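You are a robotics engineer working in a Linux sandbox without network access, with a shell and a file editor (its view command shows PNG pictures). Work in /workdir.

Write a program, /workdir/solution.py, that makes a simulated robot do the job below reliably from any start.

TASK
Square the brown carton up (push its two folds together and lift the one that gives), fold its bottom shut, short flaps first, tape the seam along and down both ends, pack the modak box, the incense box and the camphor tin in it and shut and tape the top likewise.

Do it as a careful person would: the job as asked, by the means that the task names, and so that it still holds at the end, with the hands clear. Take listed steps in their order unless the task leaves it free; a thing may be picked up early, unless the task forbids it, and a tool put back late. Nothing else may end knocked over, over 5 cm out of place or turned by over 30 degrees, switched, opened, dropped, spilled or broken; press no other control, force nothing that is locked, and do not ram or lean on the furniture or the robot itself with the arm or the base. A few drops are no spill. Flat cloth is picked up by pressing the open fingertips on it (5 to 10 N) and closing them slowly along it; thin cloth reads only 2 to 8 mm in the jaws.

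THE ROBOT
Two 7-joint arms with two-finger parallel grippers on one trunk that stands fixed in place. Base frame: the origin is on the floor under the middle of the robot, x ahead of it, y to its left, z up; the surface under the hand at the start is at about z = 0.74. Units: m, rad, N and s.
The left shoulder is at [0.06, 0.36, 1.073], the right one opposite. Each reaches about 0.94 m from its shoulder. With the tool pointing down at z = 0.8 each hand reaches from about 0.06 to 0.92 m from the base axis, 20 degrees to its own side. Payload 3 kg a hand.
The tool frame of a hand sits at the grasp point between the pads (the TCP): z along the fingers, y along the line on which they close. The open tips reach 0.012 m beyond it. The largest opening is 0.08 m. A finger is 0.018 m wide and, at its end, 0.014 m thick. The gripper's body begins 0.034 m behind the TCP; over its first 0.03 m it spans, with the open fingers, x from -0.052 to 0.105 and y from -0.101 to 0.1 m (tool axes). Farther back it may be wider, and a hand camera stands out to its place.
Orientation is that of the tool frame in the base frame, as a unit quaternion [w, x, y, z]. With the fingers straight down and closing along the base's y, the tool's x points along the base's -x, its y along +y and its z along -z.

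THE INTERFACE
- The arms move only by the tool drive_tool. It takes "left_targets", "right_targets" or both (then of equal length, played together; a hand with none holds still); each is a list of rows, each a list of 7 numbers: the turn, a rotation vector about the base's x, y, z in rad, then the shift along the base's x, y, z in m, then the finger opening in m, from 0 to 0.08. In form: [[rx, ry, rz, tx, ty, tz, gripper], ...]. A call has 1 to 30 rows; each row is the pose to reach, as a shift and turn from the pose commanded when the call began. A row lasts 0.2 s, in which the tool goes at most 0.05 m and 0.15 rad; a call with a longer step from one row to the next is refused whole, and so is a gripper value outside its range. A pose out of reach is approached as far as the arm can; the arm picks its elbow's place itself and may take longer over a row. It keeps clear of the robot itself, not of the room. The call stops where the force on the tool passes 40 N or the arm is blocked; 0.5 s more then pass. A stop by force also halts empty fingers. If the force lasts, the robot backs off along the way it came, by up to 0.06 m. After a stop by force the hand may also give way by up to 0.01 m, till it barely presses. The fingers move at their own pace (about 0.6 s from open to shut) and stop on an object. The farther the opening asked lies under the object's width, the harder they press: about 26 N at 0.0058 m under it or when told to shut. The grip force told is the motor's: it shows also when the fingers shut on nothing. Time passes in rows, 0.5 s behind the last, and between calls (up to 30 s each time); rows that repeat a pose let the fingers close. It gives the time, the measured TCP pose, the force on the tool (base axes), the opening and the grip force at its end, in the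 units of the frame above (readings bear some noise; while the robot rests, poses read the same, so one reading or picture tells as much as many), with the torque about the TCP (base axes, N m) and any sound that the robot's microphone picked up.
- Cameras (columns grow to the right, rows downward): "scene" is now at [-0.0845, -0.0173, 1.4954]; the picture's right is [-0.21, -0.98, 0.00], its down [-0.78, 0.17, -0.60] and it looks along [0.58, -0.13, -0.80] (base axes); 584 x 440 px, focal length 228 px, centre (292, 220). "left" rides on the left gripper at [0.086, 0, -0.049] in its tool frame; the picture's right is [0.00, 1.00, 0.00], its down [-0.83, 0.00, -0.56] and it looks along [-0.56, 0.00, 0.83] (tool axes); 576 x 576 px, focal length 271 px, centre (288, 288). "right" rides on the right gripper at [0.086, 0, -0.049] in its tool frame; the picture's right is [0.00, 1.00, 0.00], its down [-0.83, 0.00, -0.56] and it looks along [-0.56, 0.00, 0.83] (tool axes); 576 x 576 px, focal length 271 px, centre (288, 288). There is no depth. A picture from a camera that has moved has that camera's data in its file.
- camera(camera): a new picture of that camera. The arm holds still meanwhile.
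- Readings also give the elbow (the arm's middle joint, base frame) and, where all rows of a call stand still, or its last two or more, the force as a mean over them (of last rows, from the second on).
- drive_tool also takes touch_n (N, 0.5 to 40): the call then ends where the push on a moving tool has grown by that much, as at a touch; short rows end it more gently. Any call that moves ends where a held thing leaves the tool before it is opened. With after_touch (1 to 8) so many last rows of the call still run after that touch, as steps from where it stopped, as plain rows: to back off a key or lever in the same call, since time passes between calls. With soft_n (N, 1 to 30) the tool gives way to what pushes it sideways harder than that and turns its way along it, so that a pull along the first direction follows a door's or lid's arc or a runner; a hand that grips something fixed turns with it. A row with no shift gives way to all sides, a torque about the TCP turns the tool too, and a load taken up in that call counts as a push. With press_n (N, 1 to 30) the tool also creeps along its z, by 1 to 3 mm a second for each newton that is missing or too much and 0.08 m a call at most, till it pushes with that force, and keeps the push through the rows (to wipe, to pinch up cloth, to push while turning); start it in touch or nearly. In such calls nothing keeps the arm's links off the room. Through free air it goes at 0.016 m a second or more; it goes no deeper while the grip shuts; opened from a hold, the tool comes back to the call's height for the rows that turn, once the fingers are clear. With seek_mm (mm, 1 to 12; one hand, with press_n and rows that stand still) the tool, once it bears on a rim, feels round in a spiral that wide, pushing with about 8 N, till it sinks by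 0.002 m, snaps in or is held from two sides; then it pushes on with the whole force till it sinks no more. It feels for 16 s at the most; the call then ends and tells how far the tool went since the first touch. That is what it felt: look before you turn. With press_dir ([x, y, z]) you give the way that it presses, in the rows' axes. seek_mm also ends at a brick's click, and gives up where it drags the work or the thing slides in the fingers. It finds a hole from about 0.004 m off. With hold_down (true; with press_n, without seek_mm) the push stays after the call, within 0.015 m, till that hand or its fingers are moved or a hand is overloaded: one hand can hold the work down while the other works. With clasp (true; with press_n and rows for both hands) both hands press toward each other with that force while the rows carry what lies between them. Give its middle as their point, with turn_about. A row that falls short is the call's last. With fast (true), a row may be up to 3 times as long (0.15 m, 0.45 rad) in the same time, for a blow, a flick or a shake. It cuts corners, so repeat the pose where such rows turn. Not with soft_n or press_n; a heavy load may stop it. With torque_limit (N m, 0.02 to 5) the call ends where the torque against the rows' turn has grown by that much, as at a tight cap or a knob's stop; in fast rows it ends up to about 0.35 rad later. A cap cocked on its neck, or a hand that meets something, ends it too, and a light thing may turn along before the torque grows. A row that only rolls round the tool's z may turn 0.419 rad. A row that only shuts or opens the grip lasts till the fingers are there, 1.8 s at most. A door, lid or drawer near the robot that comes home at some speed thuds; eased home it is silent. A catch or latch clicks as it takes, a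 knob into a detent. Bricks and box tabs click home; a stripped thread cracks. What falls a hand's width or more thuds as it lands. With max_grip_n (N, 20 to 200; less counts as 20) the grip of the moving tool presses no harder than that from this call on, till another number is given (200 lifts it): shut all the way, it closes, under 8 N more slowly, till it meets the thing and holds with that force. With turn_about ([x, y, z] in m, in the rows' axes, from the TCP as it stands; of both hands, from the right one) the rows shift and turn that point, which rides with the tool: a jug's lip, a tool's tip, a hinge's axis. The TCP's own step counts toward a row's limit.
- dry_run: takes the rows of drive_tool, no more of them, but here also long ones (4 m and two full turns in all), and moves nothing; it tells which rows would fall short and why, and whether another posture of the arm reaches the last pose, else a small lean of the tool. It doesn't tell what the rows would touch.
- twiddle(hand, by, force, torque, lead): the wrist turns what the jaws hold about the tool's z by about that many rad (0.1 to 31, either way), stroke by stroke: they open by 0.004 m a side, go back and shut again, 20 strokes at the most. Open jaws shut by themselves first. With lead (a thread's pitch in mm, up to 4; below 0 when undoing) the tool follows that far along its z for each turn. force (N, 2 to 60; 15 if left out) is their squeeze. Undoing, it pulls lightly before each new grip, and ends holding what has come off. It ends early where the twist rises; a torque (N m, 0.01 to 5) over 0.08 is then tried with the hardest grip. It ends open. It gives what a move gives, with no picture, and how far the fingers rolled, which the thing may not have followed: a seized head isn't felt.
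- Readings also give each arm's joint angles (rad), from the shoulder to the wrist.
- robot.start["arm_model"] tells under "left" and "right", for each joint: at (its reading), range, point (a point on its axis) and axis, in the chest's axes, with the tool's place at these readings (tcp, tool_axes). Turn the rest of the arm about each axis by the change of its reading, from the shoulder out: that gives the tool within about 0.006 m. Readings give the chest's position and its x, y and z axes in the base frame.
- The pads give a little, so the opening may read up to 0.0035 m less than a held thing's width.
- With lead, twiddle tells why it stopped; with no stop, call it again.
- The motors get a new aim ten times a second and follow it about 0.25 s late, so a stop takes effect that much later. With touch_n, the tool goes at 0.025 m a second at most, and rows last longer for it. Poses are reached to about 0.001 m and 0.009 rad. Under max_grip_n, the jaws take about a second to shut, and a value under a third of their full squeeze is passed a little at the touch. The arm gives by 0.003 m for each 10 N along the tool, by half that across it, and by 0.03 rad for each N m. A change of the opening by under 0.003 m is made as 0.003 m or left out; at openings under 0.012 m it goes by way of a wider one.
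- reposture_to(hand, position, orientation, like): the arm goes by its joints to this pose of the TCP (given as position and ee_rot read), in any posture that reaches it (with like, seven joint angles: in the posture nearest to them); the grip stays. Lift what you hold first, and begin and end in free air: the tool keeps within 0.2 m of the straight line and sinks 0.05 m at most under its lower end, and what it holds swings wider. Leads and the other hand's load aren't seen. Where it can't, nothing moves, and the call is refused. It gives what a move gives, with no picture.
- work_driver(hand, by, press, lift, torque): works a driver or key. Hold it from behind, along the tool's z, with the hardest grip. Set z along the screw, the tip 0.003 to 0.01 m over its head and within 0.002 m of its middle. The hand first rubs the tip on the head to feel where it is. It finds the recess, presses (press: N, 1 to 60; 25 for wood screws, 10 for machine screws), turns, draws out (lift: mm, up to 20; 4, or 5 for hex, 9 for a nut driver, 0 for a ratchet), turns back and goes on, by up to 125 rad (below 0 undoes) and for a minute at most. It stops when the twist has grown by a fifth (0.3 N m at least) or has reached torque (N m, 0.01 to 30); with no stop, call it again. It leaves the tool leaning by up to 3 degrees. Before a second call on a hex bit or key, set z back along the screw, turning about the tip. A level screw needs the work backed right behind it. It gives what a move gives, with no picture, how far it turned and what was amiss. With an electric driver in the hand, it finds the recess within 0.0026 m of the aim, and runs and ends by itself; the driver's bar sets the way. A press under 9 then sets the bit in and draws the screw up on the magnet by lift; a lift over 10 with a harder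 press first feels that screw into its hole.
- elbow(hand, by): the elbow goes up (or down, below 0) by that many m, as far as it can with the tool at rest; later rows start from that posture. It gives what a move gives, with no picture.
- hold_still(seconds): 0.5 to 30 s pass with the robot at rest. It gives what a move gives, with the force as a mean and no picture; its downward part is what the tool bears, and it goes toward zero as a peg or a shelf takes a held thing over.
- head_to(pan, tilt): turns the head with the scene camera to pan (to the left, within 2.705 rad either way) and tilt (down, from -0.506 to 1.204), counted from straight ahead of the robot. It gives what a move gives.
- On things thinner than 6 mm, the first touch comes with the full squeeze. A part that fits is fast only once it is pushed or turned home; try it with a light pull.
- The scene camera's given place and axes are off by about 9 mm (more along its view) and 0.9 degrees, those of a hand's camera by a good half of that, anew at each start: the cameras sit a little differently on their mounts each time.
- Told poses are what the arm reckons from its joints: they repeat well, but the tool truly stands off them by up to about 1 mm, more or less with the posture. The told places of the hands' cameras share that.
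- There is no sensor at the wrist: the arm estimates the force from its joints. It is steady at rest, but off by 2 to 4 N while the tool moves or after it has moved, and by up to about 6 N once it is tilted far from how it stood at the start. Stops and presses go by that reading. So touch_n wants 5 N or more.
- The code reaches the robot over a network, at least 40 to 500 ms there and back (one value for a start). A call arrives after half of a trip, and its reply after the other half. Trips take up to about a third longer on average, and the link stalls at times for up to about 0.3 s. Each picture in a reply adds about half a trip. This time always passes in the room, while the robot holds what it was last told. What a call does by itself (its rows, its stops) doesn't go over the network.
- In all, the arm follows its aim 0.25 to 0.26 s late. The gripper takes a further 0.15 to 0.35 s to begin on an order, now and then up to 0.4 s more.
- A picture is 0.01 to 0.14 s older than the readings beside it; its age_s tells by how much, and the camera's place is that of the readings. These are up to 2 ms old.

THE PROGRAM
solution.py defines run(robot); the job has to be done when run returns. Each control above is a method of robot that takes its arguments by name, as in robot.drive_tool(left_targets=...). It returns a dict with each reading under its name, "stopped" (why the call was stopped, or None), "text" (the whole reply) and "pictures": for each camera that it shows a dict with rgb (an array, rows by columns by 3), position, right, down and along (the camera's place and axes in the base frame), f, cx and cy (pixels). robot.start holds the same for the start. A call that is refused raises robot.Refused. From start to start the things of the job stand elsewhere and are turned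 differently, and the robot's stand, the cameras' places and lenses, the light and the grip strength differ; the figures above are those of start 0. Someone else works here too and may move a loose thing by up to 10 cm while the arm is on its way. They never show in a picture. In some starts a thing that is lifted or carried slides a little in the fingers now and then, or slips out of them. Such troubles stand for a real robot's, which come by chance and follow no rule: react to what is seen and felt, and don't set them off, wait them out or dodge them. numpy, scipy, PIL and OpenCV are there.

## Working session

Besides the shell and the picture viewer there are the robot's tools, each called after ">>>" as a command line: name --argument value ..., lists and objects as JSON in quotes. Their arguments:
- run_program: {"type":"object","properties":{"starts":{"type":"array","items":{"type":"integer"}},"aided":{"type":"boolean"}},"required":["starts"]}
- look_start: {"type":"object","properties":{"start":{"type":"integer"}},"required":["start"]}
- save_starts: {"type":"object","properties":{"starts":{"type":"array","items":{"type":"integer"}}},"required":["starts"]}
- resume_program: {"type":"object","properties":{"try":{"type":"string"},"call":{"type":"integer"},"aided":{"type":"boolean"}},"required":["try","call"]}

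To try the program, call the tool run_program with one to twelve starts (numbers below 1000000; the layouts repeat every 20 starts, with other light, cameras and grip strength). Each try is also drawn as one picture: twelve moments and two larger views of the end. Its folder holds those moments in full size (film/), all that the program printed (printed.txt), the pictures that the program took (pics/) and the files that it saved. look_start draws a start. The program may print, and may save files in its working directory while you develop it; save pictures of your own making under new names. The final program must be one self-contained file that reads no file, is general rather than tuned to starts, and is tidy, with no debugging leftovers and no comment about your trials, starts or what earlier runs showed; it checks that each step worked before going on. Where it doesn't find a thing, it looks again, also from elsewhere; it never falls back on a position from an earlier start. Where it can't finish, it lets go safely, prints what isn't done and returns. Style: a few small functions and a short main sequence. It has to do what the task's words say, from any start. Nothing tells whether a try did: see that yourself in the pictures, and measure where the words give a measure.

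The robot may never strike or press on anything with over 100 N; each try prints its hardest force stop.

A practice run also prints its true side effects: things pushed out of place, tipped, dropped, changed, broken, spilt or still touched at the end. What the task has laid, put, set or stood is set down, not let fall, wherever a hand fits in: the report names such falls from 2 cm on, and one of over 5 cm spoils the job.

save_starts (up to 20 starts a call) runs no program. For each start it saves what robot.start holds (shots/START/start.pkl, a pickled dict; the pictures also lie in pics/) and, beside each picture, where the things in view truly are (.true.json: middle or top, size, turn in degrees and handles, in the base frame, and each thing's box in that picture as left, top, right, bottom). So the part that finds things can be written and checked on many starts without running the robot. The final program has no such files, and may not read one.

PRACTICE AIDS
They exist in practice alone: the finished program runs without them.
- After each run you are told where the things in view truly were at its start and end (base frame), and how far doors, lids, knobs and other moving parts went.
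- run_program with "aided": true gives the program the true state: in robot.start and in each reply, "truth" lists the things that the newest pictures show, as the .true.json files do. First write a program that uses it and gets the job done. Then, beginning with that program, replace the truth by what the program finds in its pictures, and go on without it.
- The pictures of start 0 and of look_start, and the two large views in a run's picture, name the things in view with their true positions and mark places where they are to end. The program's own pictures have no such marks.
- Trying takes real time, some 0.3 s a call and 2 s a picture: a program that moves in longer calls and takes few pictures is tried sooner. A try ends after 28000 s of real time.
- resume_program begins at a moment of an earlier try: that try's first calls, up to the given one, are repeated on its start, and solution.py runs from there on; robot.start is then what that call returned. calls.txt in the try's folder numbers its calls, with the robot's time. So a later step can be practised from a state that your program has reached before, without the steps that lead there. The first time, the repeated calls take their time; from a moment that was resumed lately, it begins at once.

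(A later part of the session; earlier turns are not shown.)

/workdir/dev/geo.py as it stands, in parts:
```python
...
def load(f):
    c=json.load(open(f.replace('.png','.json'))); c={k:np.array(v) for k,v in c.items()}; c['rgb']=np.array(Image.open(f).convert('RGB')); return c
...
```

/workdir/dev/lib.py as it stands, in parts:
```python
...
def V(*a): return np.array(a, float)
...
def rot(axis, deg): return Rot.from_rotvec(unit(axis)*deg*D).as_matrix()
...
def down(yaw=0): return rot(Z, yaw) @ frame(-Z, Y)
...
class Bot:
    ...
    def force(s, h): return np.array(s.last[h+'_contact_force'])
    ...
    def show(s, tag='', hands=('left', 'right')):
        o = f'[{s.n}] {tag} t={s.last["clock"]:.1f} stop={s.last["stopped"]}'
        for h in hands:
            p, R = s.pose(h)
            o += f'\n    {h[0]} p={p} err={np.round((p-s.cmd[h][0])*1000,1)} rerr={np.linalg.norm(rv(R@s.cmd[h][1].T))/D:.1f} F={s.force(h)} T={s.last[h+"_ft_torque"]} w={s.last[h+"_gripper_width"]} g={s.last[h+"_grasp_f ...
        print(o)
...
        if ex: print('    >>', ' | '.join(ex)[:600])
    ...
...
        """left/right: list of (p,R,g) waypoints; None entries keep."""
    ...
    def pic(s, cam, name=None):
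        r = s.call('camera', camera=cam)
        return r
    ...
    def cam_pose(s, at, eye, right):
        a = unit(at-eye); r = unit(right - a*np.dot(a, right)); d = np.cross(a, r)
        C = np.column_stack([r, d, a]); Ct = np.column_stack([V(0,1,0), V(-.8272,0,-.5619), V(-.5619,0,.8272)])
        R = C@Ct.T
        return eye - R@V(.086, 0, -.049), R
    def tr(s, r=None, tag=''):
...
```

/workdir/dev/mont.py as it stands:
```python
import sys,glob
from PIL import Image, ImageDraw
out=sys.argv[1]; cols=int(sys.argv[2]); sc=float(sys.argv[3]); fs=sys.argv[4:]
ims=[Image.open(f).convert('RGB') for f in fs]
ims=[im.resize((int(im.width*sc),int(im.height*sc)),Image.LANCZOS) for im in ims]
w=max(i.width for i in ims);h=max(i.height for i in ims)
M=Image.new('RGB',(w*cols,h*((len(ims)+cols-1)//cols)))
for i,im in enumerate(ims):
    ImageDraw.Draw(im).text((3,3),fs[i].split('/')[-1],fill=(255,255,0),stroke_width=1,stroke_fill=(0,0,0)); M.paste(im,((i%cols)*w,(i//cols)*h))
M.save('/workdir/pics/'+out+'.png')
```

```bash
cd /workdir; ls; ls dev runs; cat dev/lib.py; cat dev/build.sh
```

```text
__pycache__
dev
pics
runs
shots
solution.py
start0
summ.py
dev:
build.sh
e1.py
e2.py
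e3.py
e4.py
e5.py
e6.py
e7.py
geo.py
kin.py
lib.py
mont.py
sc.py

runs:
002_start15
003_start15
004_start15
005_start15
006_start15
007_start15
008_start15
009_start15
010_start15
011_start15
012_start15
013_start15
import numpy as np, json, pickle
from scipy.spatial.transform import Rotation as Rot
from PIL import Image
np.set_printoptions(precision=4, suppress=True, linewidth=200)
X, Y, Z = np.eye(3)
D = np.pi/180
def V(*a): return np.array(a, float)
def unit(v): return np.asarray(v, float)/np.linalg.norm(v)
def rot(axis, deg): return Rot.from_rotvec(unit(axis)*deg*D).as_matrix()
def frame(z, y):
    z = unit(z); y = unit(y - z*np.dot(y, z)); return np.column_stack([np.cross(y, z), y, z])
def down(yaw=0): return rot(Z, yaw) @ frame(-Z, Y)
def rv(R): return Rot.from_matrix(R).as_rotvec()
class Bot:
    def __init__(s, robot):
        s.r = robot; s.last = robot.start; s.cmd = {}; s.n = 0; s.gun = False
        for h in ('left', 'right'):
            s.cmd[h] = [*s.pose(h), min(.08, max(0, s.last[h+'_gripper_width']))]
            if s.last[h+'_grasp_force'] > 3: s.cmd[h][2] = 0.0
    def pose(s, h):
        q = s.last[h+'_ee_rot']
        return np.array(s.last[h+'_position']), Rot.from_quat([*q[1:], q[0]]).as_matrix()
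    def force(s, h): return np.array(s.last[h+'_contact_force'])
    def sync(s, h): s.cmd[h][:2] = s.pose(h)
    def show(s, tag='', hands=('left', 'right')):
        o = f'[{s.n}] {tag} t={s.last["clock"]:.1f} stop={s.last["stopped"]}'
        for h in hands:
            p, R = s.pose(h)
            o += f'\n    {h[0]} p={p} err={np.round((p-s.cmd[h][0])*1000,1)} rerr={np.linalg.norm(rv(R@s.cmd[h][1].T))/D:.1f} F={s.force(h)} T={s.last[h+"_ft_torque"]} w={s.last[h+"_gripper_width"]} g={s.last[h+"_grasp_force"]} q={np.round(s.last[h+"_joint angles"],2)}'
        print(o)
        ex = [l for l in s.last['text'].split('\n') if not l.startswith(('clock', 'left_', 'right_', 'chest', 'head pan', 'left joints allow', 'right joints allow'))]
        if ex: print('    >>', ' | '.join(ex)[:600])
    def call(s, name, **kw):
        s.n += 1
        r = getattr(s.r, name)(**kw)
        if 'left_position' in r: s.last = r
        return r
    def go(s, left=None, right=None, step=0.04, turn=0.13, tag='', quiet=True, **kw):
        """left/right: list of (p,R,g) waypoints; None entries keep."""
        W = {h: w for h, w in (('left', left), ('right', right)) if w is not None}
        for h in W:
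            if isinstance(W[h], tuple): W[h] = [W[h]]
        n = max(len(w) for w in W.values())
        cur = {h: list(s.cmd[h]) for h in W}; rows = {h: [] for h in W}
        for i in range(n):
            nxt = {}; k = 1
            for h in W:
                w = W[h][min(i, len(W[h])-1)]
                w = list(w)+[None]*(3-len(w))
                nxt[h] = [cur[h][j] if w[j] is None else w[j] for j in range(3)]
                k = max(k, int(np.ceil(np.linalg.norm(nxt[h][0]-cur[h][0])/step-1e-6)), int(np.ceil(np.linalg.norm(rv(nxt[h][1]@cur[h][1].T))/turn-1e-6)))
            for h in W:
                d = rv(nxt[h][1]@cur[h][1].T)
                for j in range(1, k+1):
                    rows[h].append([cur[h][0]+(nxt[h][0]-cur[h][0])*j/k, Rot.from_rotvec(d*j/k).as_matrix()@cur[h][1], nxt[h][2]])
            cur = nxt
        N = len(next(iter(rows.values())))
        for a in range(0, N, 30):
            args = {h+'_targets': [[*map(float, rv(R@s.cmd[h][1].T)), *map(float, p-s.cmd[h][0]), float(g)] for p, R, g in rows[h][a:a+30]] for h in W}
            r = s.call('drive_tool', **args, **kw)
            for h in W: s.cmd[h] = list(rows[h][a:a+30][-1])
            if not quiet or (r['stopped'] and 'touch_n' not in kw) or 'out of reach' in r['text']: s.show(tag, list(W))
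            short = 'out of reach' in r['text']
            if r['stopped'] or short or 'press_n' in kw or 'soft_n' in kw:
                for h in W: s.sync(h)
            if r['stopped'] or short: return r['stopped'] or 'short'
    def pic(s, cam, name=None):
        r = s.call('camera', camera=cam)
        return r
    def truth(s, r, names=None):
        T = r.get('truth'); 
        if isinstance(T, dict): T = T.get('things')
        return {t['name']: t for t in (T or [])}
    def cam_pose(s, at, eye, right):
        a = unit(at-eye); r = unit(right - a*np.dot(a, right)); d = np.cross(a, r)
        C = np.column_stack([r, d, a]); Ct = np.column_stack([V(0,1,0), V(-.8272,0,-.5619), V(-.5619,0,.8272)])
        R = C@Ct.T
        return eye - R@V(.086, 0, -.049), R
    def tr(s, r=None, tag=''):
        T = s.truth(r or s.last); o = []
        for n, t in T.items():
            if 'now' in t: o.append(f"{''.join(w[0] for w in n.split()[2:])}={t['now']:.0f}")
        for n in ('brown carton',)+(('red tape gun',) if s.gun else ()):
            if n in T: t = T[n]; o.append(f"| {n[-6:]} {t['centre']} y{t['yaw']} t{t['tilt']}")
        for n in ('brown carton back wall',):
            if n in T: o.append(f"bwp {T[n]['pivot']}")
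        if 'brown carton inside' in T: o.append(f"in {T['brown carton inside']['top']}")
        print('    TR', tag, ' '.join(o)); return T
#!/bin/bash
cd /workdir/dev; cat "$@" > ../solution.py; python3 -m py_compile ../solution.py
```

```bash
cd /workdir/dev; cat e2.py; echo ------; cat e6.py; echo ------; cat e7.py; echo -----; cat e5.py; echo ----; cat kin.py; cat geo.py; cat sc.py
```

```text
def run(robot):
    b = Bot(robot)
    x=.46; R=down(-90); g=.05; z0=.754
    b.go(left=[(V(x,.15,1.0),R,g),(V(x,-.012,.85),),(V(x,-.012,z0),)], right=[(V(x,-.39,1.0),R,g),(V(x,-.39,.85),),(V(x,-.39,z0),)], quiet=True)
    b.pic('right')
    def rep(t): print(t, 'FR', b.force('right'),'FL', b.force('left'),end=''); b.tr()
    b.go(right=(V(x,-.368,z0),), left=(V(x,-.032,z0),), step=.005, quiet=True)
    b.go(right=(V(x,-.370,z0),), left=(V(x,-.0315,z0),), step=.005, quiet=True)
    b.go(right=(V(x,-.3695,z0),), left=(V(x,-.031,z0),), step=.005, quiet=True)
    def poses(th, yB, sq=0., back=0.):
        t=th*D; u=V(0,-np.cos(t),np.sin(t)); n=V(0,np.sin(t),np.cos(t))
        B=V(x,yB,.744); C=B-V(0,.2,0)+.14*u
        pr=C+V(0,-.009-.0035*np.sin(t)+sq-back,.005-.012*min(1,max(0,th-30)/50))
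        phi=np.clip((th-35)*.7,0,40); Rl=rot(X,-phi)@R
        h=np.clip((th-35)/55,0,1)*.032
        corner=B+u*h/np.sin(t)+n*.0035*min(1,th/35)+V(0,0,-.002)
        pl=corner-Rl@V(-.009,0,.012)+V(0,-sq,0)
        return (pl,Rl),(pr,R)
    def to(L,**k):
        P=[poses(*a) for a in L]
        b.go(left=[p[0] for p in P], right=[p[1] for p in P], step=.006, quiet=True, **k)
    to([(2,-.03,.0115)]); rep('sq')
    to([(a,-.03,.0115) for a in (3,4,5,6,8,10)]); rep(10)
    to([(a,-.03-(a-10)*.00133,.0115*max(0.1,1-(a-10)/20)) for a in range(13,35,3)]); rep(34)
    for A in (50,66,78,90):
        to([(a,-.062-(a-34)*.001,0.001) for a in range(A-8,A+1,4)]); rep(A)
    b.pic('scene')
    for k in (.005,.01,.02,.04,.07):
        to([(90,-.118,0,k)]); rep('rel')
    b.call('hold_still',seconds=10); rep('wait')
    b.pic('scene')
------
def run(robot):
    b = Bot(robot)
    def rep(t): print(t, 'FL', b.force('left'),b.last['left_gripper_width'],end=''); b.tr()
    G=lambda a: rot(Y,a)@rot(Z,-25)@frame(X,Z)
    R=G(30); p=V(.411,-.255,.838)-.058*(rot(Y,30)@X); pa=p-V(0,0,.006)
    b.go(right=[(b.cmd['right'][0]+V(0,0,.1),),(V(.45,-.62,1.1),)])
    b.go(left=[(b.cmd['left'][0]+V(0,.02,.2),),(V(.33,-.15,1.02),G(60),.08),(pa-.06*R[:,2]+V(0,0,.05),R),(pa-.05*R[:,2],)])
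    b.pic('left')
    b.go(left=(pa,),step=.015); rep('at')
    b.go(left=[(None,None,0.04),(p,None,0.02),(None,None,0.)]); b.go(left=(None,None,0.)); rep('shut'); b.pic('left')
    b.go(left=[(p+V(0,0,.04),),(V(.40,-.23,.97),G(55)),(V(.50,-.2,1.02),G(90))],step=.02,turn=.08); rep('up'); b.pic('scene'); rep('')
    b.go(left=(V(.50,-.2,.966),),step=.008); rep('down'); b.pic('scene'); rep('')
------
def run(robot):
    b = Bot(robot)
    def rep(t): print(t, 'FL', b.force('left'),'FR', b.force('right'),b.last['left_gripper_width'],b.last['right_gripper_width'],end=''); b.tr()
    b.go(left=[(b.cmd['left'][0]+V(0,0,.004),),(None,None,.03),(None,),(None,),(None,),(b.cmd['left'][0]+V(0,.02,.05),)]); rep('free')
    RL=rot(X,-30)@down(-90); RR=rot(X,30)@down(90)
    pl=V(.5,-.178,.968); pr=V(.402,-.239,.968)
    b.go(left=[(pl+V(0,.02,.04),RL)],right=[(V(.42,-.45,1.1),down(0),.03),(V(.40,-.35,1.05),RR),(pr+V(0,-.02,.04),)])
    b.go(left=(pl,),right=(pr,),step=.01); b.go(left=(None,None,0.),right=(None,None,0.)); rep('grip')
    def P(th):
        d=.14*V(np.sin(th*D)-np.sin(43*D),np.cos(43*D)-np.cos(th*D),0)
        return pl+d*V(.3,.7,0)+V(0,0,.004), pr-d*V(.7,.3,0)+V(0,0,.004)
    th=43
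    for T in (70,90,110,130,140):
        L=[P(a) for a in np.linspace(th,T,6)]; th=T
        b.go(left=[(l[0],) for l in L],right=[(l[1],) for l in L],step=.006); rep(T)
    b.pic('scene')
    L=[P(a) for a in np.linspace(th,95,8)]
    b.go(left=[(l[0],) for l in L],right=[(l[1],) for l in L],step=.006); rep(95)
    b.go(right=[(None,None,.04),(None,),(None,),(None,),(b.cmd['right'][0]+V(0,-.03,.06),)]); rep('free'); b.pic('scene')
-----
def run(robot):
    b = Bot(robot); b.gun=True
    def rep(t): print(t, 'p',b.pose('right')[0],'F', b.force('right'),'T', b.last['right_ft_torque'], [l[:80] for l in b.last['text'].split('\n') if 'sound' in l or 'reach' in l])
    pl,Rl=b.cam_pose(V(.46,-.12,.75),V(.46,.06,.99),-X)
    b.go(left=[(b.cmd['left'][0]+V(0,.06,.06),),(pl,Rl)],quiet=True)
    def gun(c,a):
        R=rot(Y,-a)@frame(Y,X); u=-R[:,0]; v=R[:,1]
        return c-u*.1945+v*.033, R
    for a,y,x0,x1 in ((0,-.10,.47,.39),(35,-.10,.53,.39),(-25,-.2,.53,.42)):
        b.go(right=[gun(V(x0,y,.79),a)],quiet=True); rep('above')
        b.go(right=gun(V(x0,y,.745),a), touch_n=5, step=.004, quiet=True); rep('touch')
        b.go(right=(b.cmd['right'][0]-V(0,0,.003),), quiet=True); rep('press')
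        b.go(right=(b.cmd['right'][0]+V(x1-x0,0,0),), step=.005, quiet=True); rep('roll')
        b.go(right=(b.cmd['right'][0]+V(0,0,.04),), step=.005, quiet=True); rep('up')
        b.pic('left')
----
import pickle, numpy as np
from lib import *
ST=pickle.load(open('/workdir/shots/15/start.pkl','rb'))
class Arm:
    def __init__(s,h):
        m=ST['arm_model'][h]; c=np.array(ST['chest position']); s.h=h
        s.at=np.array(m['at']); s.rng=np.array(m['range']); s.pt=np.array(m['point'])+c; s.ax=np.array([unit(a) for a in m['axis']])
        s.tcp=np.array(m['tcp'])+c; s.R=Rot.from_matrix(np.array(m['tool_axes']).T).as_matrix()
    def fk(s,q):
        R=np.eye(3); t=np.zeros(3); P=[];A=[]
        for i in range(7):
            p=R@s.pt[i]+t; a=R@s.ax[i]; P.append(p);A.append(a)
            d=q[i]-s.at[i]; K=np.array([[0,-a[2],a[1]],[a[2],0,-a[0]],[-a[1],a[0],0]]); Q=np.eye(3)+np.sin(d)*K+(1-np.cos(d))*K@K
            R=Q@R; t=Q@(t-p)+p
        return R@s.tcp+t,R@s.R,np.array(P),np.array(A)
    def ik(s,p,R,q,it=60,null=0.05):
        q=np.array(q,float); mid=s.rng.mean(1); half=(s.rng[:,1]-s.rng[:,0])/2
        for k in range(it):
            p0,R0,P,A=s.fk(q); e=np.r_[p-p0,.3*rv(R@R0.T)]
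            J=np.vstack([np.cross(A,p0-P).T,.3*A.T]); Ji=J.T@np.linalg.inv(J@J.T+1e-4*np.eye(6))
            x=(q-mid)/half; g=-np.sign(x)*np.abs(x)**3*null*4
            dq=Ji@e+(np.eye(7)-Ji@J)@g*(k<it-8); dq*=min(1,.3/np.abs(dq).max())
            q=np.clip(q+dq,s.rng[:,0],s.rng[:,1])
        p0,R0,P,A=s.fk(q); err=np.linalg.norm(np.r_[p-p0,.3*rv(R@R0.T)])
        return q,err,np.minimum(q-s.rng[:,0],s.rng[:,1]-q).min()
    def path(s,W,q,verbose=True):
        cur=s.fk(q)[:2]; out=[]
        for p,R in W:
            d=rv(R@cur[1].T); k=int(max(1,np.linalg.norm(p-cur[0])/.04,np.linalg.norm(d)/.15)); worst=0;mm=9
            for j in range(1,k+1):
                q,e,m=s.ik(cur[0]+(p-cur[0])*j/k,Rot.from_rotvec(d*j/k).as_matrix()@cur[1],q,it=14); worst=max(worst,e);mm=min(mm,m)
            cur=(p,R); out.append((q,worst,mm))
            if verbose: P=s.fk(q)[2]; print(np.round(p,3),'q',np.round(q,2),'err %.3f marg %.2f'%(worst,mm),'elb',np.round(P[3],2),'wr',np.round(P[5],2))
        return out
ARM={h:Arm(h) for h in('left','right')}
if __name__=='__main__':
    print(ARM['right'].fk([-0.138,-0.278,-0.199,2.567,-0.072,0.85,-0.283])[:2])
    q=[-0.138,-0.278,-0.199,2.567,-0.072,0.85,-0.283]
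    for yaw in (0,30,60,90,120):
        print('tool z yaw',yaw)
        Q=rot(Z,yaw); s_=Q@Y; R0=frame(Q@X,-s_); c=V(.45,-.13,.84); W=[(V(.45,-.4,1.05),down(10))]
        for sp,a in((-.11,45),(-.1,20),(.1,0),(.11,-45)):
            u=s_*np.sin(a*D)-Z*np.cos(a*D); R=frame(Q@X,np.cross(-(Q@X),u)); W.append((c+s_*sp-.19*u,R))
        ARM['right'].path(W,q)
import json,numpy as np
from PIL import Image
np.set_printoptions(precision=4,suppress=True,linewidth=200)
def load(f):
    c=json.load(open(f.replace('.png','.json'))); c={k:np.array(v) for k,v in c.items()}; c['rgb']=np.array(Image.open(f).convert('RGB')); return c
def ray(c,u,v):
    d=c['along']+c['right']*(u-c['cx'])/c['f']+c['down']*(v-c['cy'])/c['f']; return d/np.linalg.norm(d)
def hit(c,u,v,z):
    d=ray(c,u,v); return c['position']+d*(z-c['position'][2])/d[2]
def tri(obs):
    A=np.zeros((3,3));b=np.zeros(3)
    for c,u,v in obs:
        d=ray(c,u,v);M=np.eye(3)-np.outer(d,d);A+=M;b+=M@c['position']
    return np.linalg.solve(A,b)
def proj(c,p):
    d=np.asarray(p)-c['position']; z=d@c['along']; return np.stack([c['cx']+c['f']*(d@c['right'])/z,c['cy']+c['f']*(d@c['down'])/z],-1)
import sys,glob,os
from PIL import Image
import subprocess
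run=sorted(glob.glob('/workdir/runs/*'))[-1] if sys.argv[1]=='-' else glob.glob('/workdir/runs/'+sys.argv[1]+'*')[0]
n=int(sys.argv[2]); fs=sorted(glob.glob(run+'/pics/*.png')); fs=fs[-n:] if len(sys.argv)<4 else fs[-n:][:int(sys.argv[3])]; out=[]
for f in fs:
    im=Image.open(f)
    if 'scene' in f: im=im.crop((190,70,430,310)).resize((576,576),Image.LANCZOS)
    o='/tmp/'+os.path.basename(f); im.save(o); out.append(o)
subprocess.run(['python3','/workdir/dev/mont.py','a',str(min(len(out),3 if len(out) in(3,5,6,9) else 4)),'0.85']+out)
```

View /workdir/start0/pics/000_scene.png

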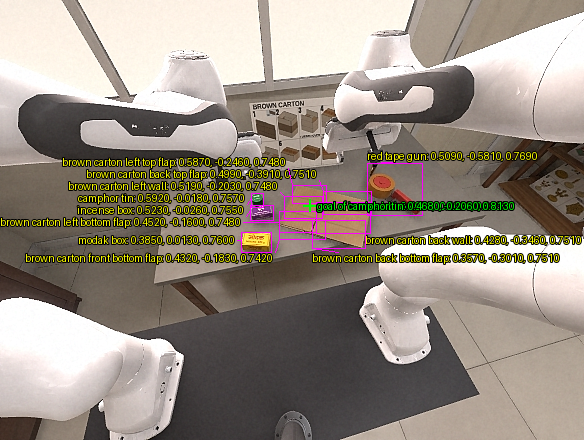

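```bash
cd /workdir; ls runs/013_start15 runs/013_start15/pics; tail -5 runs/013_start15/calls.txt | cut -c1-200; cat shots/15/pics/000_scene.true.json | python3 -c "
import json,sys
d=json.load(sys.stdin)
T=d if isinstance(d,list) else d.get('things',d)
for t in T: print(json.dumps(t)[:420])
"
```

```text
runs/013_start15:
calls.txt
film
film.png
pics
printed.txt
solution.py

runs/013_start15/pics:
052_scene.json
052_scene.png
065_scene.json
065_scene.png
069_scene.json
069_scene.png
45 122.2 s drive_tool
46 122.6 s camera
47 126.8 s drive_tool
48 129.2 s drive_tool
49 129.7 s camera
{"name": "modak box", "centre": [0.37, 0.11, 0.76], "size": [0.1, 0.055, 0.04], "yaw": -90.0, "tilt": 0, "foot_top_z": [0.74, 0.78], "box": [232, 228, 265, 251]}
{"name": "brown carton inside", "top": [0.417, -0.13, 0.813], "size": [0.188, 0.128], "yaw": -90.0}
{"name": "incense box", "centre": [0.47, 0.11, 0.755], "size": [0.085, 0.045, 0.03], "yaw": -90.0, "tilt": 0, "foot_top_z": [0.74, 0.77], "box": [237, 208, 262, 224]}
{"name": "camphor tin", "centre": [0.57, 0.11, 0.757], "size": [0.049, 0.049, 0.035], "yaw": -90.0, "tilt": 0, "foot_top_z": [0.74, 0.775], "box": [243, 187, 257, 202]}
{"name": "carton leaflet", "centre": [0.76, -0.18, 0.873], "size": [0.42, 0.193, 0.265], "yaw": -90.0, "tilt": 0, "foot_top_z": [0.74, 1.005], "box": [264, 91, 379, 178]}
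{"name": "brown carton back top flap", "centre": [0.543, -0.27, 0.751], "handles": [[0.571, -0.27, 0.751]], "moves": "turns", "axis": [0.0, 1.0, 0.0], "pivot": [0.508, -0.27, 0.751], "now": 0.0, "shut_open": [90.0, 0.0], "box": [324, 186, 379, 203]}
{"name": "brown carton back wall", "centre": [0.46, -0.27, 0.751], "moves": "turns", "axis": [-1.0, 0.0, 0.0], "pivot": [0.46, -0.37, 0.749], "now": 178.0, "shut_open": [90.0, 0.0], "box": [326, 200, 388, 225]}
{"name": "brown carton front top flap", "centre": [0.543, -0.13, 0.742], "handles": [[0.571, -0.13, 0.742]], "moves": "turns", "axis": [0.0, -1.0, 0.0], "pivot": [0.508, -0.13, 0.742], "now": 0.0, "shut_open": [90.0, 0.0]}
{"name": "red tape gun", "centre": [0.47, -0.5, 0.769], "size": [0.307, 0.125, 0.058], "yaw": 10.0, "tilt": 0, "foot_top_z": [0.74, 0.798], "handles": [[0.381, -0.533, 0.769]], "box": [395, 166, 453, 239]}
{"name": "brown carton left top flap", "centre": [0.539, -0.1, 0.748], "handles": [[0.567, -0.1, 0.748]], "moves": "turns", "axis": [0.0, 1.0, -0.03], "pivot": [0.504, -0.1, 0.748], "now": 0.0, "shut_open": [90.0, 0.0], "box": [288, 190, 326, 207]}
{"name": "brown carton back bottom flap", "centre": [0.376, -0.27, 0.751], "handles": [[0.349, -0.302, 0.751]], "moves": "turns", "axis": [0.0, -1.0, 0.0], "pivot": [0.411, -0.27, 0.751], "now": 0.0, "shut_open": [90.0, 0.0], "box": [332, 221, 393, 243]}
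{"name": "brown carton left wall", "centre": [0.46, -0.1, 0.748], "moves": "turns", "axis": [-1.0, 0.0, 0.0], "pivot": [0.46, -0.17, 0.749], "now": 2.0, "shut_open": [90.0, 0.0], "box": [288, 204, 330, 228]}
{"name": "brown carton front bottom flap", "centre": [0.376, -0.13, 0.742], "handles": [[0.348, -0.098, 0.742]], "moves": "turns", "axis": [0.0, 1.0, 0.0], "pivot": [0.411, -0.13, 0.742], "now": 0.0, "shut_open": [90.0, 0.0], "box": [291, 226, 351, 247]}
{"name": "brown carton left bottom flap", "centre": [0.38, -0.1, 0.748], "handles": [[0.352, -0.122, 0.749]], "moves": "turns", "axis": [0.0, -1.0, 0.03], "pivot": [0.415, -0.1, 0.748], "now": 0.0, "shut_open": [90.0, 0.0], "box": [291, 224, 333, 246]}
```

```bash
cd /workdir/dev; cat > e8.py <<'E'
def run(robot):
    b = Bot(robot)
    def rep(t): print(t, 'FL', b.force('left'),'FR', b.force('right'),end=''); b.tr()
    b.go(left=[(None,None,.04),(None,),(None,),(None,),(b.cmd['left'][0]+V(0,.03,.08),)]); rep('free')
    p=V(.45,-.25,1.12)
    b.go(left=(V(.45,.15,1.1),down(0)),right=(p,down(90),0.))
    pl,Rl=b.cam_pose(p+V(0,0,.04),p+V(0,.25,.04),X)
    b.go(left=(pl,Rl)); b.pic('left'); b.show()
    b.go(right=(p,down(0),0.08)); b.go(right=(p,)); b.pic('left'); b.show()
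    b.go(right=(p,down(-90),0.08)); b.pic('left'); b.show()
    b.go(right=(p+V(0,-.03,.04),rot(X,80)@down(0),0.08)); b.pic('left'); b.show()
E
./build.sh lib.py e8.py
```

```text
(no output)
```

>>> resume_program --try "013_start15" --call 49 --aided true

```text
start 15: the program ran to its end; ended at 155 s after 11 calls; force stops 0; side effects: none; picture: runs/014_start15/film.png
truly, at the start (base frame, m): modak box middle [0.37, 0.11, 0.76], turned -90.0 degrees; brown carton inside top [0.417, -0.13, 0.813], turned -90.0 degrees; incense box middle [0.47, 0.11, 0.755], turned -90.0 degrees; camphor tin middle [0.57, 0.11, 0.757], turned -90.0 degrees; carton leaflet middle [0.76, -0.18, 0.873], turned -90.0 degrees; brown carton back top flap middle [0.543, -0.27, 0.751], turned to 0.0 degrees (shut 90.0, open 0.0); brown carton back wall middle [0.46, -0.27, 0.751], turned to 178.0 degrees (shut 90.0, open 0.0); brown carton front top flap middle [0.543, -0.13, 0.742], turned to 0.0 degrees (shut 90.0, open 0.0); red tape gun middle [0.47, -0.5, 0.769], turned 10.0 degrees; brown carton left top flap middle [0.539, -0.1, 0.748], turned to 0.0 degrees (shut 90.0, open 0.0); brown carton back bottom flap middle [0.376, -0.27, 0.751], turned to 0.0 degrees (shut 90.0, open 0.0); brown carton left wall middle [0.46, -0.1, 0.748], turned to 2.0 degrees (shut 90.0, open 0.0); brown carton front bottom flap middle [0.376, -0.13, 0.742], turned to 0.0 degrees (shut 90.0, open 0.0); brown carton left bottom flap middle [0.38, -0.1, 0.748], turned to 0.0 degrees (shut 90.0, open 0.0)
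truly, at the end (base frame, m): brown carton middle [0.373, -0.186, 0.859], turned -88.0 degrees; modak box middle [0.37, 0.11, 0.76], turned -90.0 degrees; incense box middle [0.47, 0.11, 0.755], turned -90.0 degrees; camphor tin middle [0.57, 0.11, 0.757], turned -90.0 degrees; brown carton right bottom flap middle [0.448, -0.285, 0.939], turned to -1.5 degrees (shut 90.0, open 0.0); brown carton front bottom flap middle [0.374, -0.186, 0.943], turned to 1.1 degrees (shut 90.0, open 0.0); brown carton back bottom flap middle [0.518, -0.179, 0.943], turned to -2.9 degrees (shut 90.0, open 0.0); brown carton left bottom flap middle [0.441, -0.08, 0.939], turned to -1.3 degrees (shut 90.0, open 0.0); brown carton right wall middle [0.449, -0.284, 0.859], turned to 91.0 degrees (shut 90.0, open 0.0); brown carton back wall middle [0.517, -0.179, 0.859], turned to 89.0 degrees (shut 90.0, open 0.0); brown carton left wall middle [0.441, -0.081, 0.859], turned to 91.0 degrees (shut 90.0, open 0.0); brown carton back top flap middle [0.517, -0.179, 0.775], turned to 0.2 degrees (shut 90.0, open 0.0); brown carton front top flap middle [0.373, -0.186, 0.775], turned to 0.5 degrees (shut 90.0, open 0.0); brown carton left top flap middle [0.441, -0.08, 0.779], turned to -1.3 degrees (shut 90.0, open 0.0); red tape gun middle [0.47, -0.5, 0.769], turned 10.0 degrees
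truly, parts that move: brown carton back top flap turns from 90 (shut) to 0 (open) degrees: 0 at the start, 0 to 0.2 on the way, 0.2 at the end; brown carton back wall turns from 90 (shut) to 0 (open) degrees: 178 at the start, 45 to 178 on the way, 89 at the end; brown carton front top flap turns from 90 (shut) to 0 (open) degrees: 0 at the start, 0 to 1.5 on the way, 0.5 at the end; brown carton left top flap turns from 90 (shut) to 0 (open) degrees: 0 at the start, -1.3 to 0 on the way, -1.3 at the end; brown carton back bottom flap turns from 90 (shut) to 0 (open) degrees: 0 at the start, -3.3 to 0 on the way, -2.9 at the end; brown carton left wall turns from 90 (shut) to 0 (open) degrees: 2 at the start, 2 to 135 on the way, 91 at the end; brown carton front bottom flap turns from 90 (shut) to 0 (open) degrees: 0 at the start, 0 to 1.1 on the way, 1.1 at the end; brown carton left bottom flap turns from 90 (shut) to 0 (open) degrees: 0 at the start, -13.7 to 0 on the way, -1.3 at the end
free FL [-1.2 -0.7 -0.8] FR [-1.7  0.2  0.9]    TR  rbf=-2 lbf=-1 fbf=1 bbf=-3 rw=91 lw=91 bw=89 ltf=-1 ftf=0 btf=0 | carton [0.373, -0.186, 0.859] y-88.0 t90 bwp [0.518, -0.279, 0.859] in [0.445, -0.184, 0.901]
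[4]  t=139.8 stop=None
    l p=[ 0.4492 -0.089   1.2039] err=[-0.8 -0.1  0.3] rerr=0.4 F=[-0.9  0.2  1.4] T=[-0.02, 0.0, 0.15] w=0.0403 g=0.1 q=[-0.85  1.02  1.84  2.22 -0.69  0.48 -0.35]
    r p=[ 0.45   -0.2501  1.12  ] err=[ 0.  -0.1  0. ] rerr=0.4 F=[-2.1  0.9 -1.2] T=[-0.12, -0.23, -0.05] w=0.0 g=27.8 q=[ 0.68 -0.5  -0.35  2.41 -0.18  1.21 -1.13]
[7]  t=145.0 stop=None
    l p=[ 0.4501 -0.0889  1.2034] err=[ 0.1 -0.  -0.2] rerr=0.4 F=[-1.2 -1.4  2.4] T=[0.18, -0.03, 0.28] w=0.0403 g=0.1 q=[-0.85  1.02  1.84  2.22 -0.69  0.47 -0.35]
    r p=[ 0.4503 -0.2505  1.12  ] err=[ 0.3 -0.5  0. ] rerr=0.3 F=[-0.1  0.  -0.4] T=[0.1, 0.05, -0.05] w=0.0801 g=0.1 q=[ 0.39 -0.48 -0.1   2.42 -0.05  1.19  0.32]
[9]  t=149.2 stop=None
    l p=[ 0.4501 -0.0888  1.2034] err=[ 0.1  0.1 -0.2] rerr=0.4 F=[-0.8 -0.8  0.8] T=[0.05, -0.01, 0.22] w=0.0403 g=0.0 q=[-0.85  1.02  1.84  2.22 -0.69  0.47 -0.35]
    r p=[ 0.4502 -0.25    1.1198] err=[ 0.2  0.  -0.2] rerr=0.4 F=[-1.4  0.2 -0.3] T=[-0.01, -0.17, 0.02] w=0.0801 g=0.0 q=[ 0.11 -0.48  0.14  2.42  0.07  1.19  1.79]
[11]  t=154.0 stop=None
    l p=[ 0.45   -0.0885  1.2035] err=[ 0.   0.4 -0.1] rerr=0.4 F=[-1.4 -0.3  0.2] T=[-0.2, -0.17, 0.35] w=0.0403 g=0.0 q=[-0.85  1.02  1.84  2.22 -0.69  0.47 -0.35]
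    r p=[ 0.4497 -0.28    1.1597] err=[-0.3  0.  -0.3] rerr=0.2 F=[-3.3  4.  -0.9] T=[-0.05, 0.01, -0.22] w=0.0801 g=0.1 q=[ 1.02 -0.96 -1.13  2.58  0.64  1.05 -0.25]
```

```bash
cd /workdir/dev; ls ../runs/014_start15/pics; python3 mont.py a 2 1 ../runs/014_start15/pics/*left.png
```

```text
071_scene.json
071_scene.png
076_left.json
076_left.png
079_left.json
079_left.png
082_left.json
082_left.png
084_left.json
084_left.png
```

View /workdir/pics/a.png

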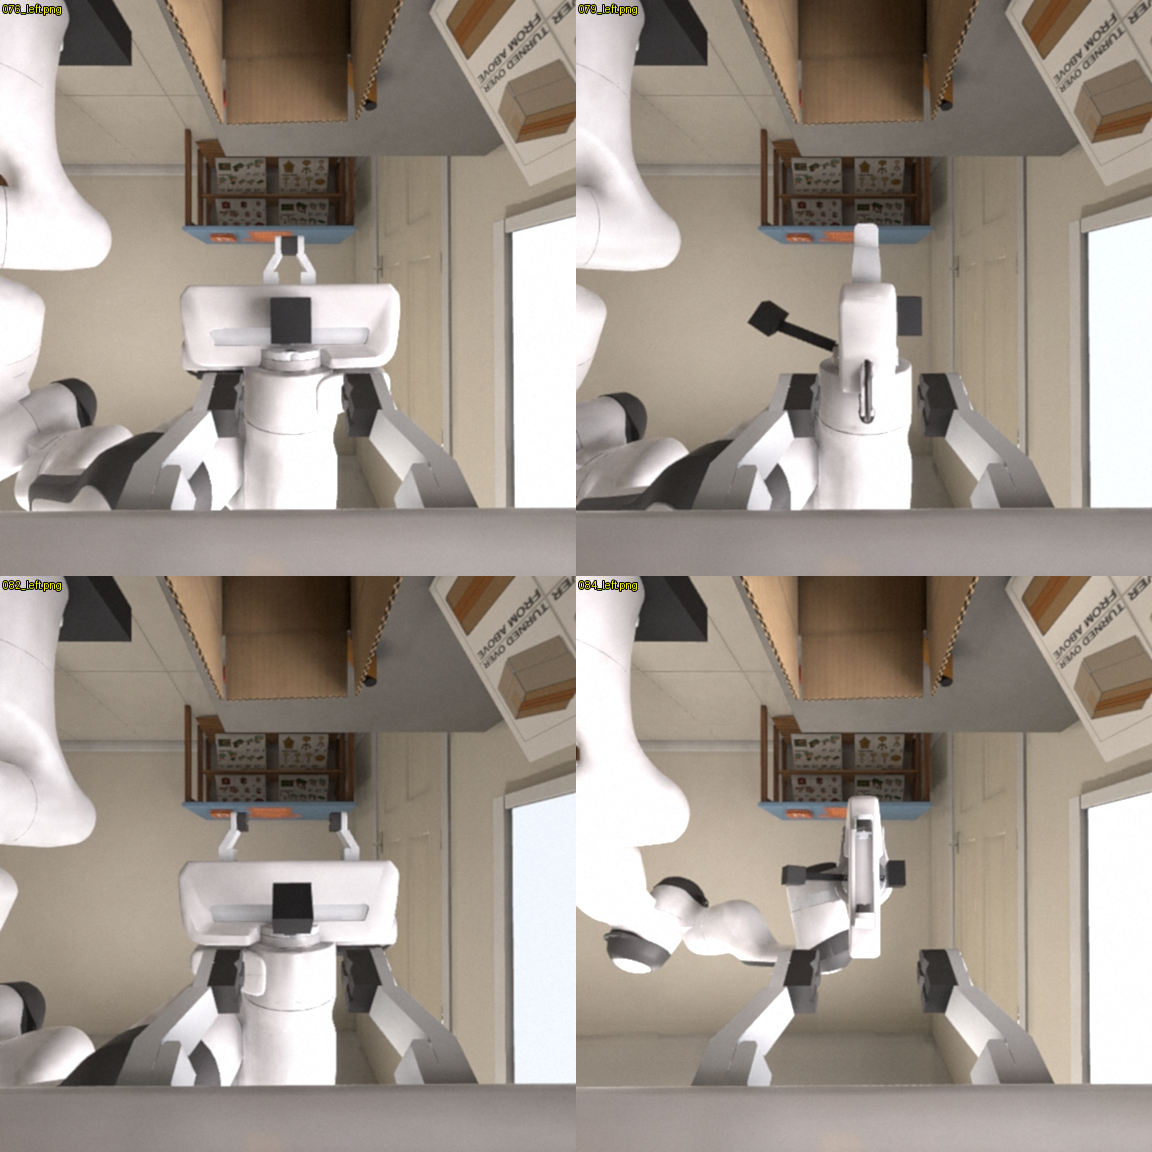

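```bash
cd /workdir/dev; cat > e8.py <<'E'
def run(robot):
    b = Bot(robot)
    def rep(t): print(t, 'FL', b.force('left'),'FR', b.force('right'),end=''); b.tr()
    b.go(left=[(None,None,.04),(None,),(None,),(None,),(b.cmd['left'][0]+V(0,.03,.08),)]); rep('free')
    C=V(.445,-.183,.903); Q=rot(Z,2.2)
    def P(s,d,h,t=42,x=-.02): # s=+1 left
        return C+Q@V(x,s*d,h), Q@rot(X,-s*t)@down(0), 0.
    b.go(left=[P(1,.14,.14),P(1,.125,.05)],right=[P(-1,.14,.14),P(-1,.125,.05)])
    def arc(th,r):
        t=th*D; return .1-r*np.sin(t)+.014*np.cos(t), r*np.cos(t)+.014*np.sin(t)
    def to(L):
        b.go(left=[P(1,*arc(*a)) for a in L],right=[P(-1,*arc(*a)) for a in L],step=.01)
    to([(0,.045),(15,.045),(30,.045)]); rep(30)
    to([(45,.04),(60,.04)]); rep(60)
    to([(75,.035),(90,.035)]); rep(90); b.pic('scene')
    b.go(left=P(1,.12,.07),right=P(-1,.12,.07),step=.015); rep('rel')
    b.go(left=P(1,*arc(60,.04)),right=P(-1,*arc(60,.04)),step=.015)
    to([(75,.035),(90,.035),(105,.032),(120,.03)]); rep(120)
    to([(135,.03)]); rep(135); b.pic('scene')
    b.go(left=P(1,.12,.07),right=P(-1,.12,.07),step=.015); rep('rel');b.pic('scene')
E
./build.sh lib.py e8.py
```

```text
(no output)
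```

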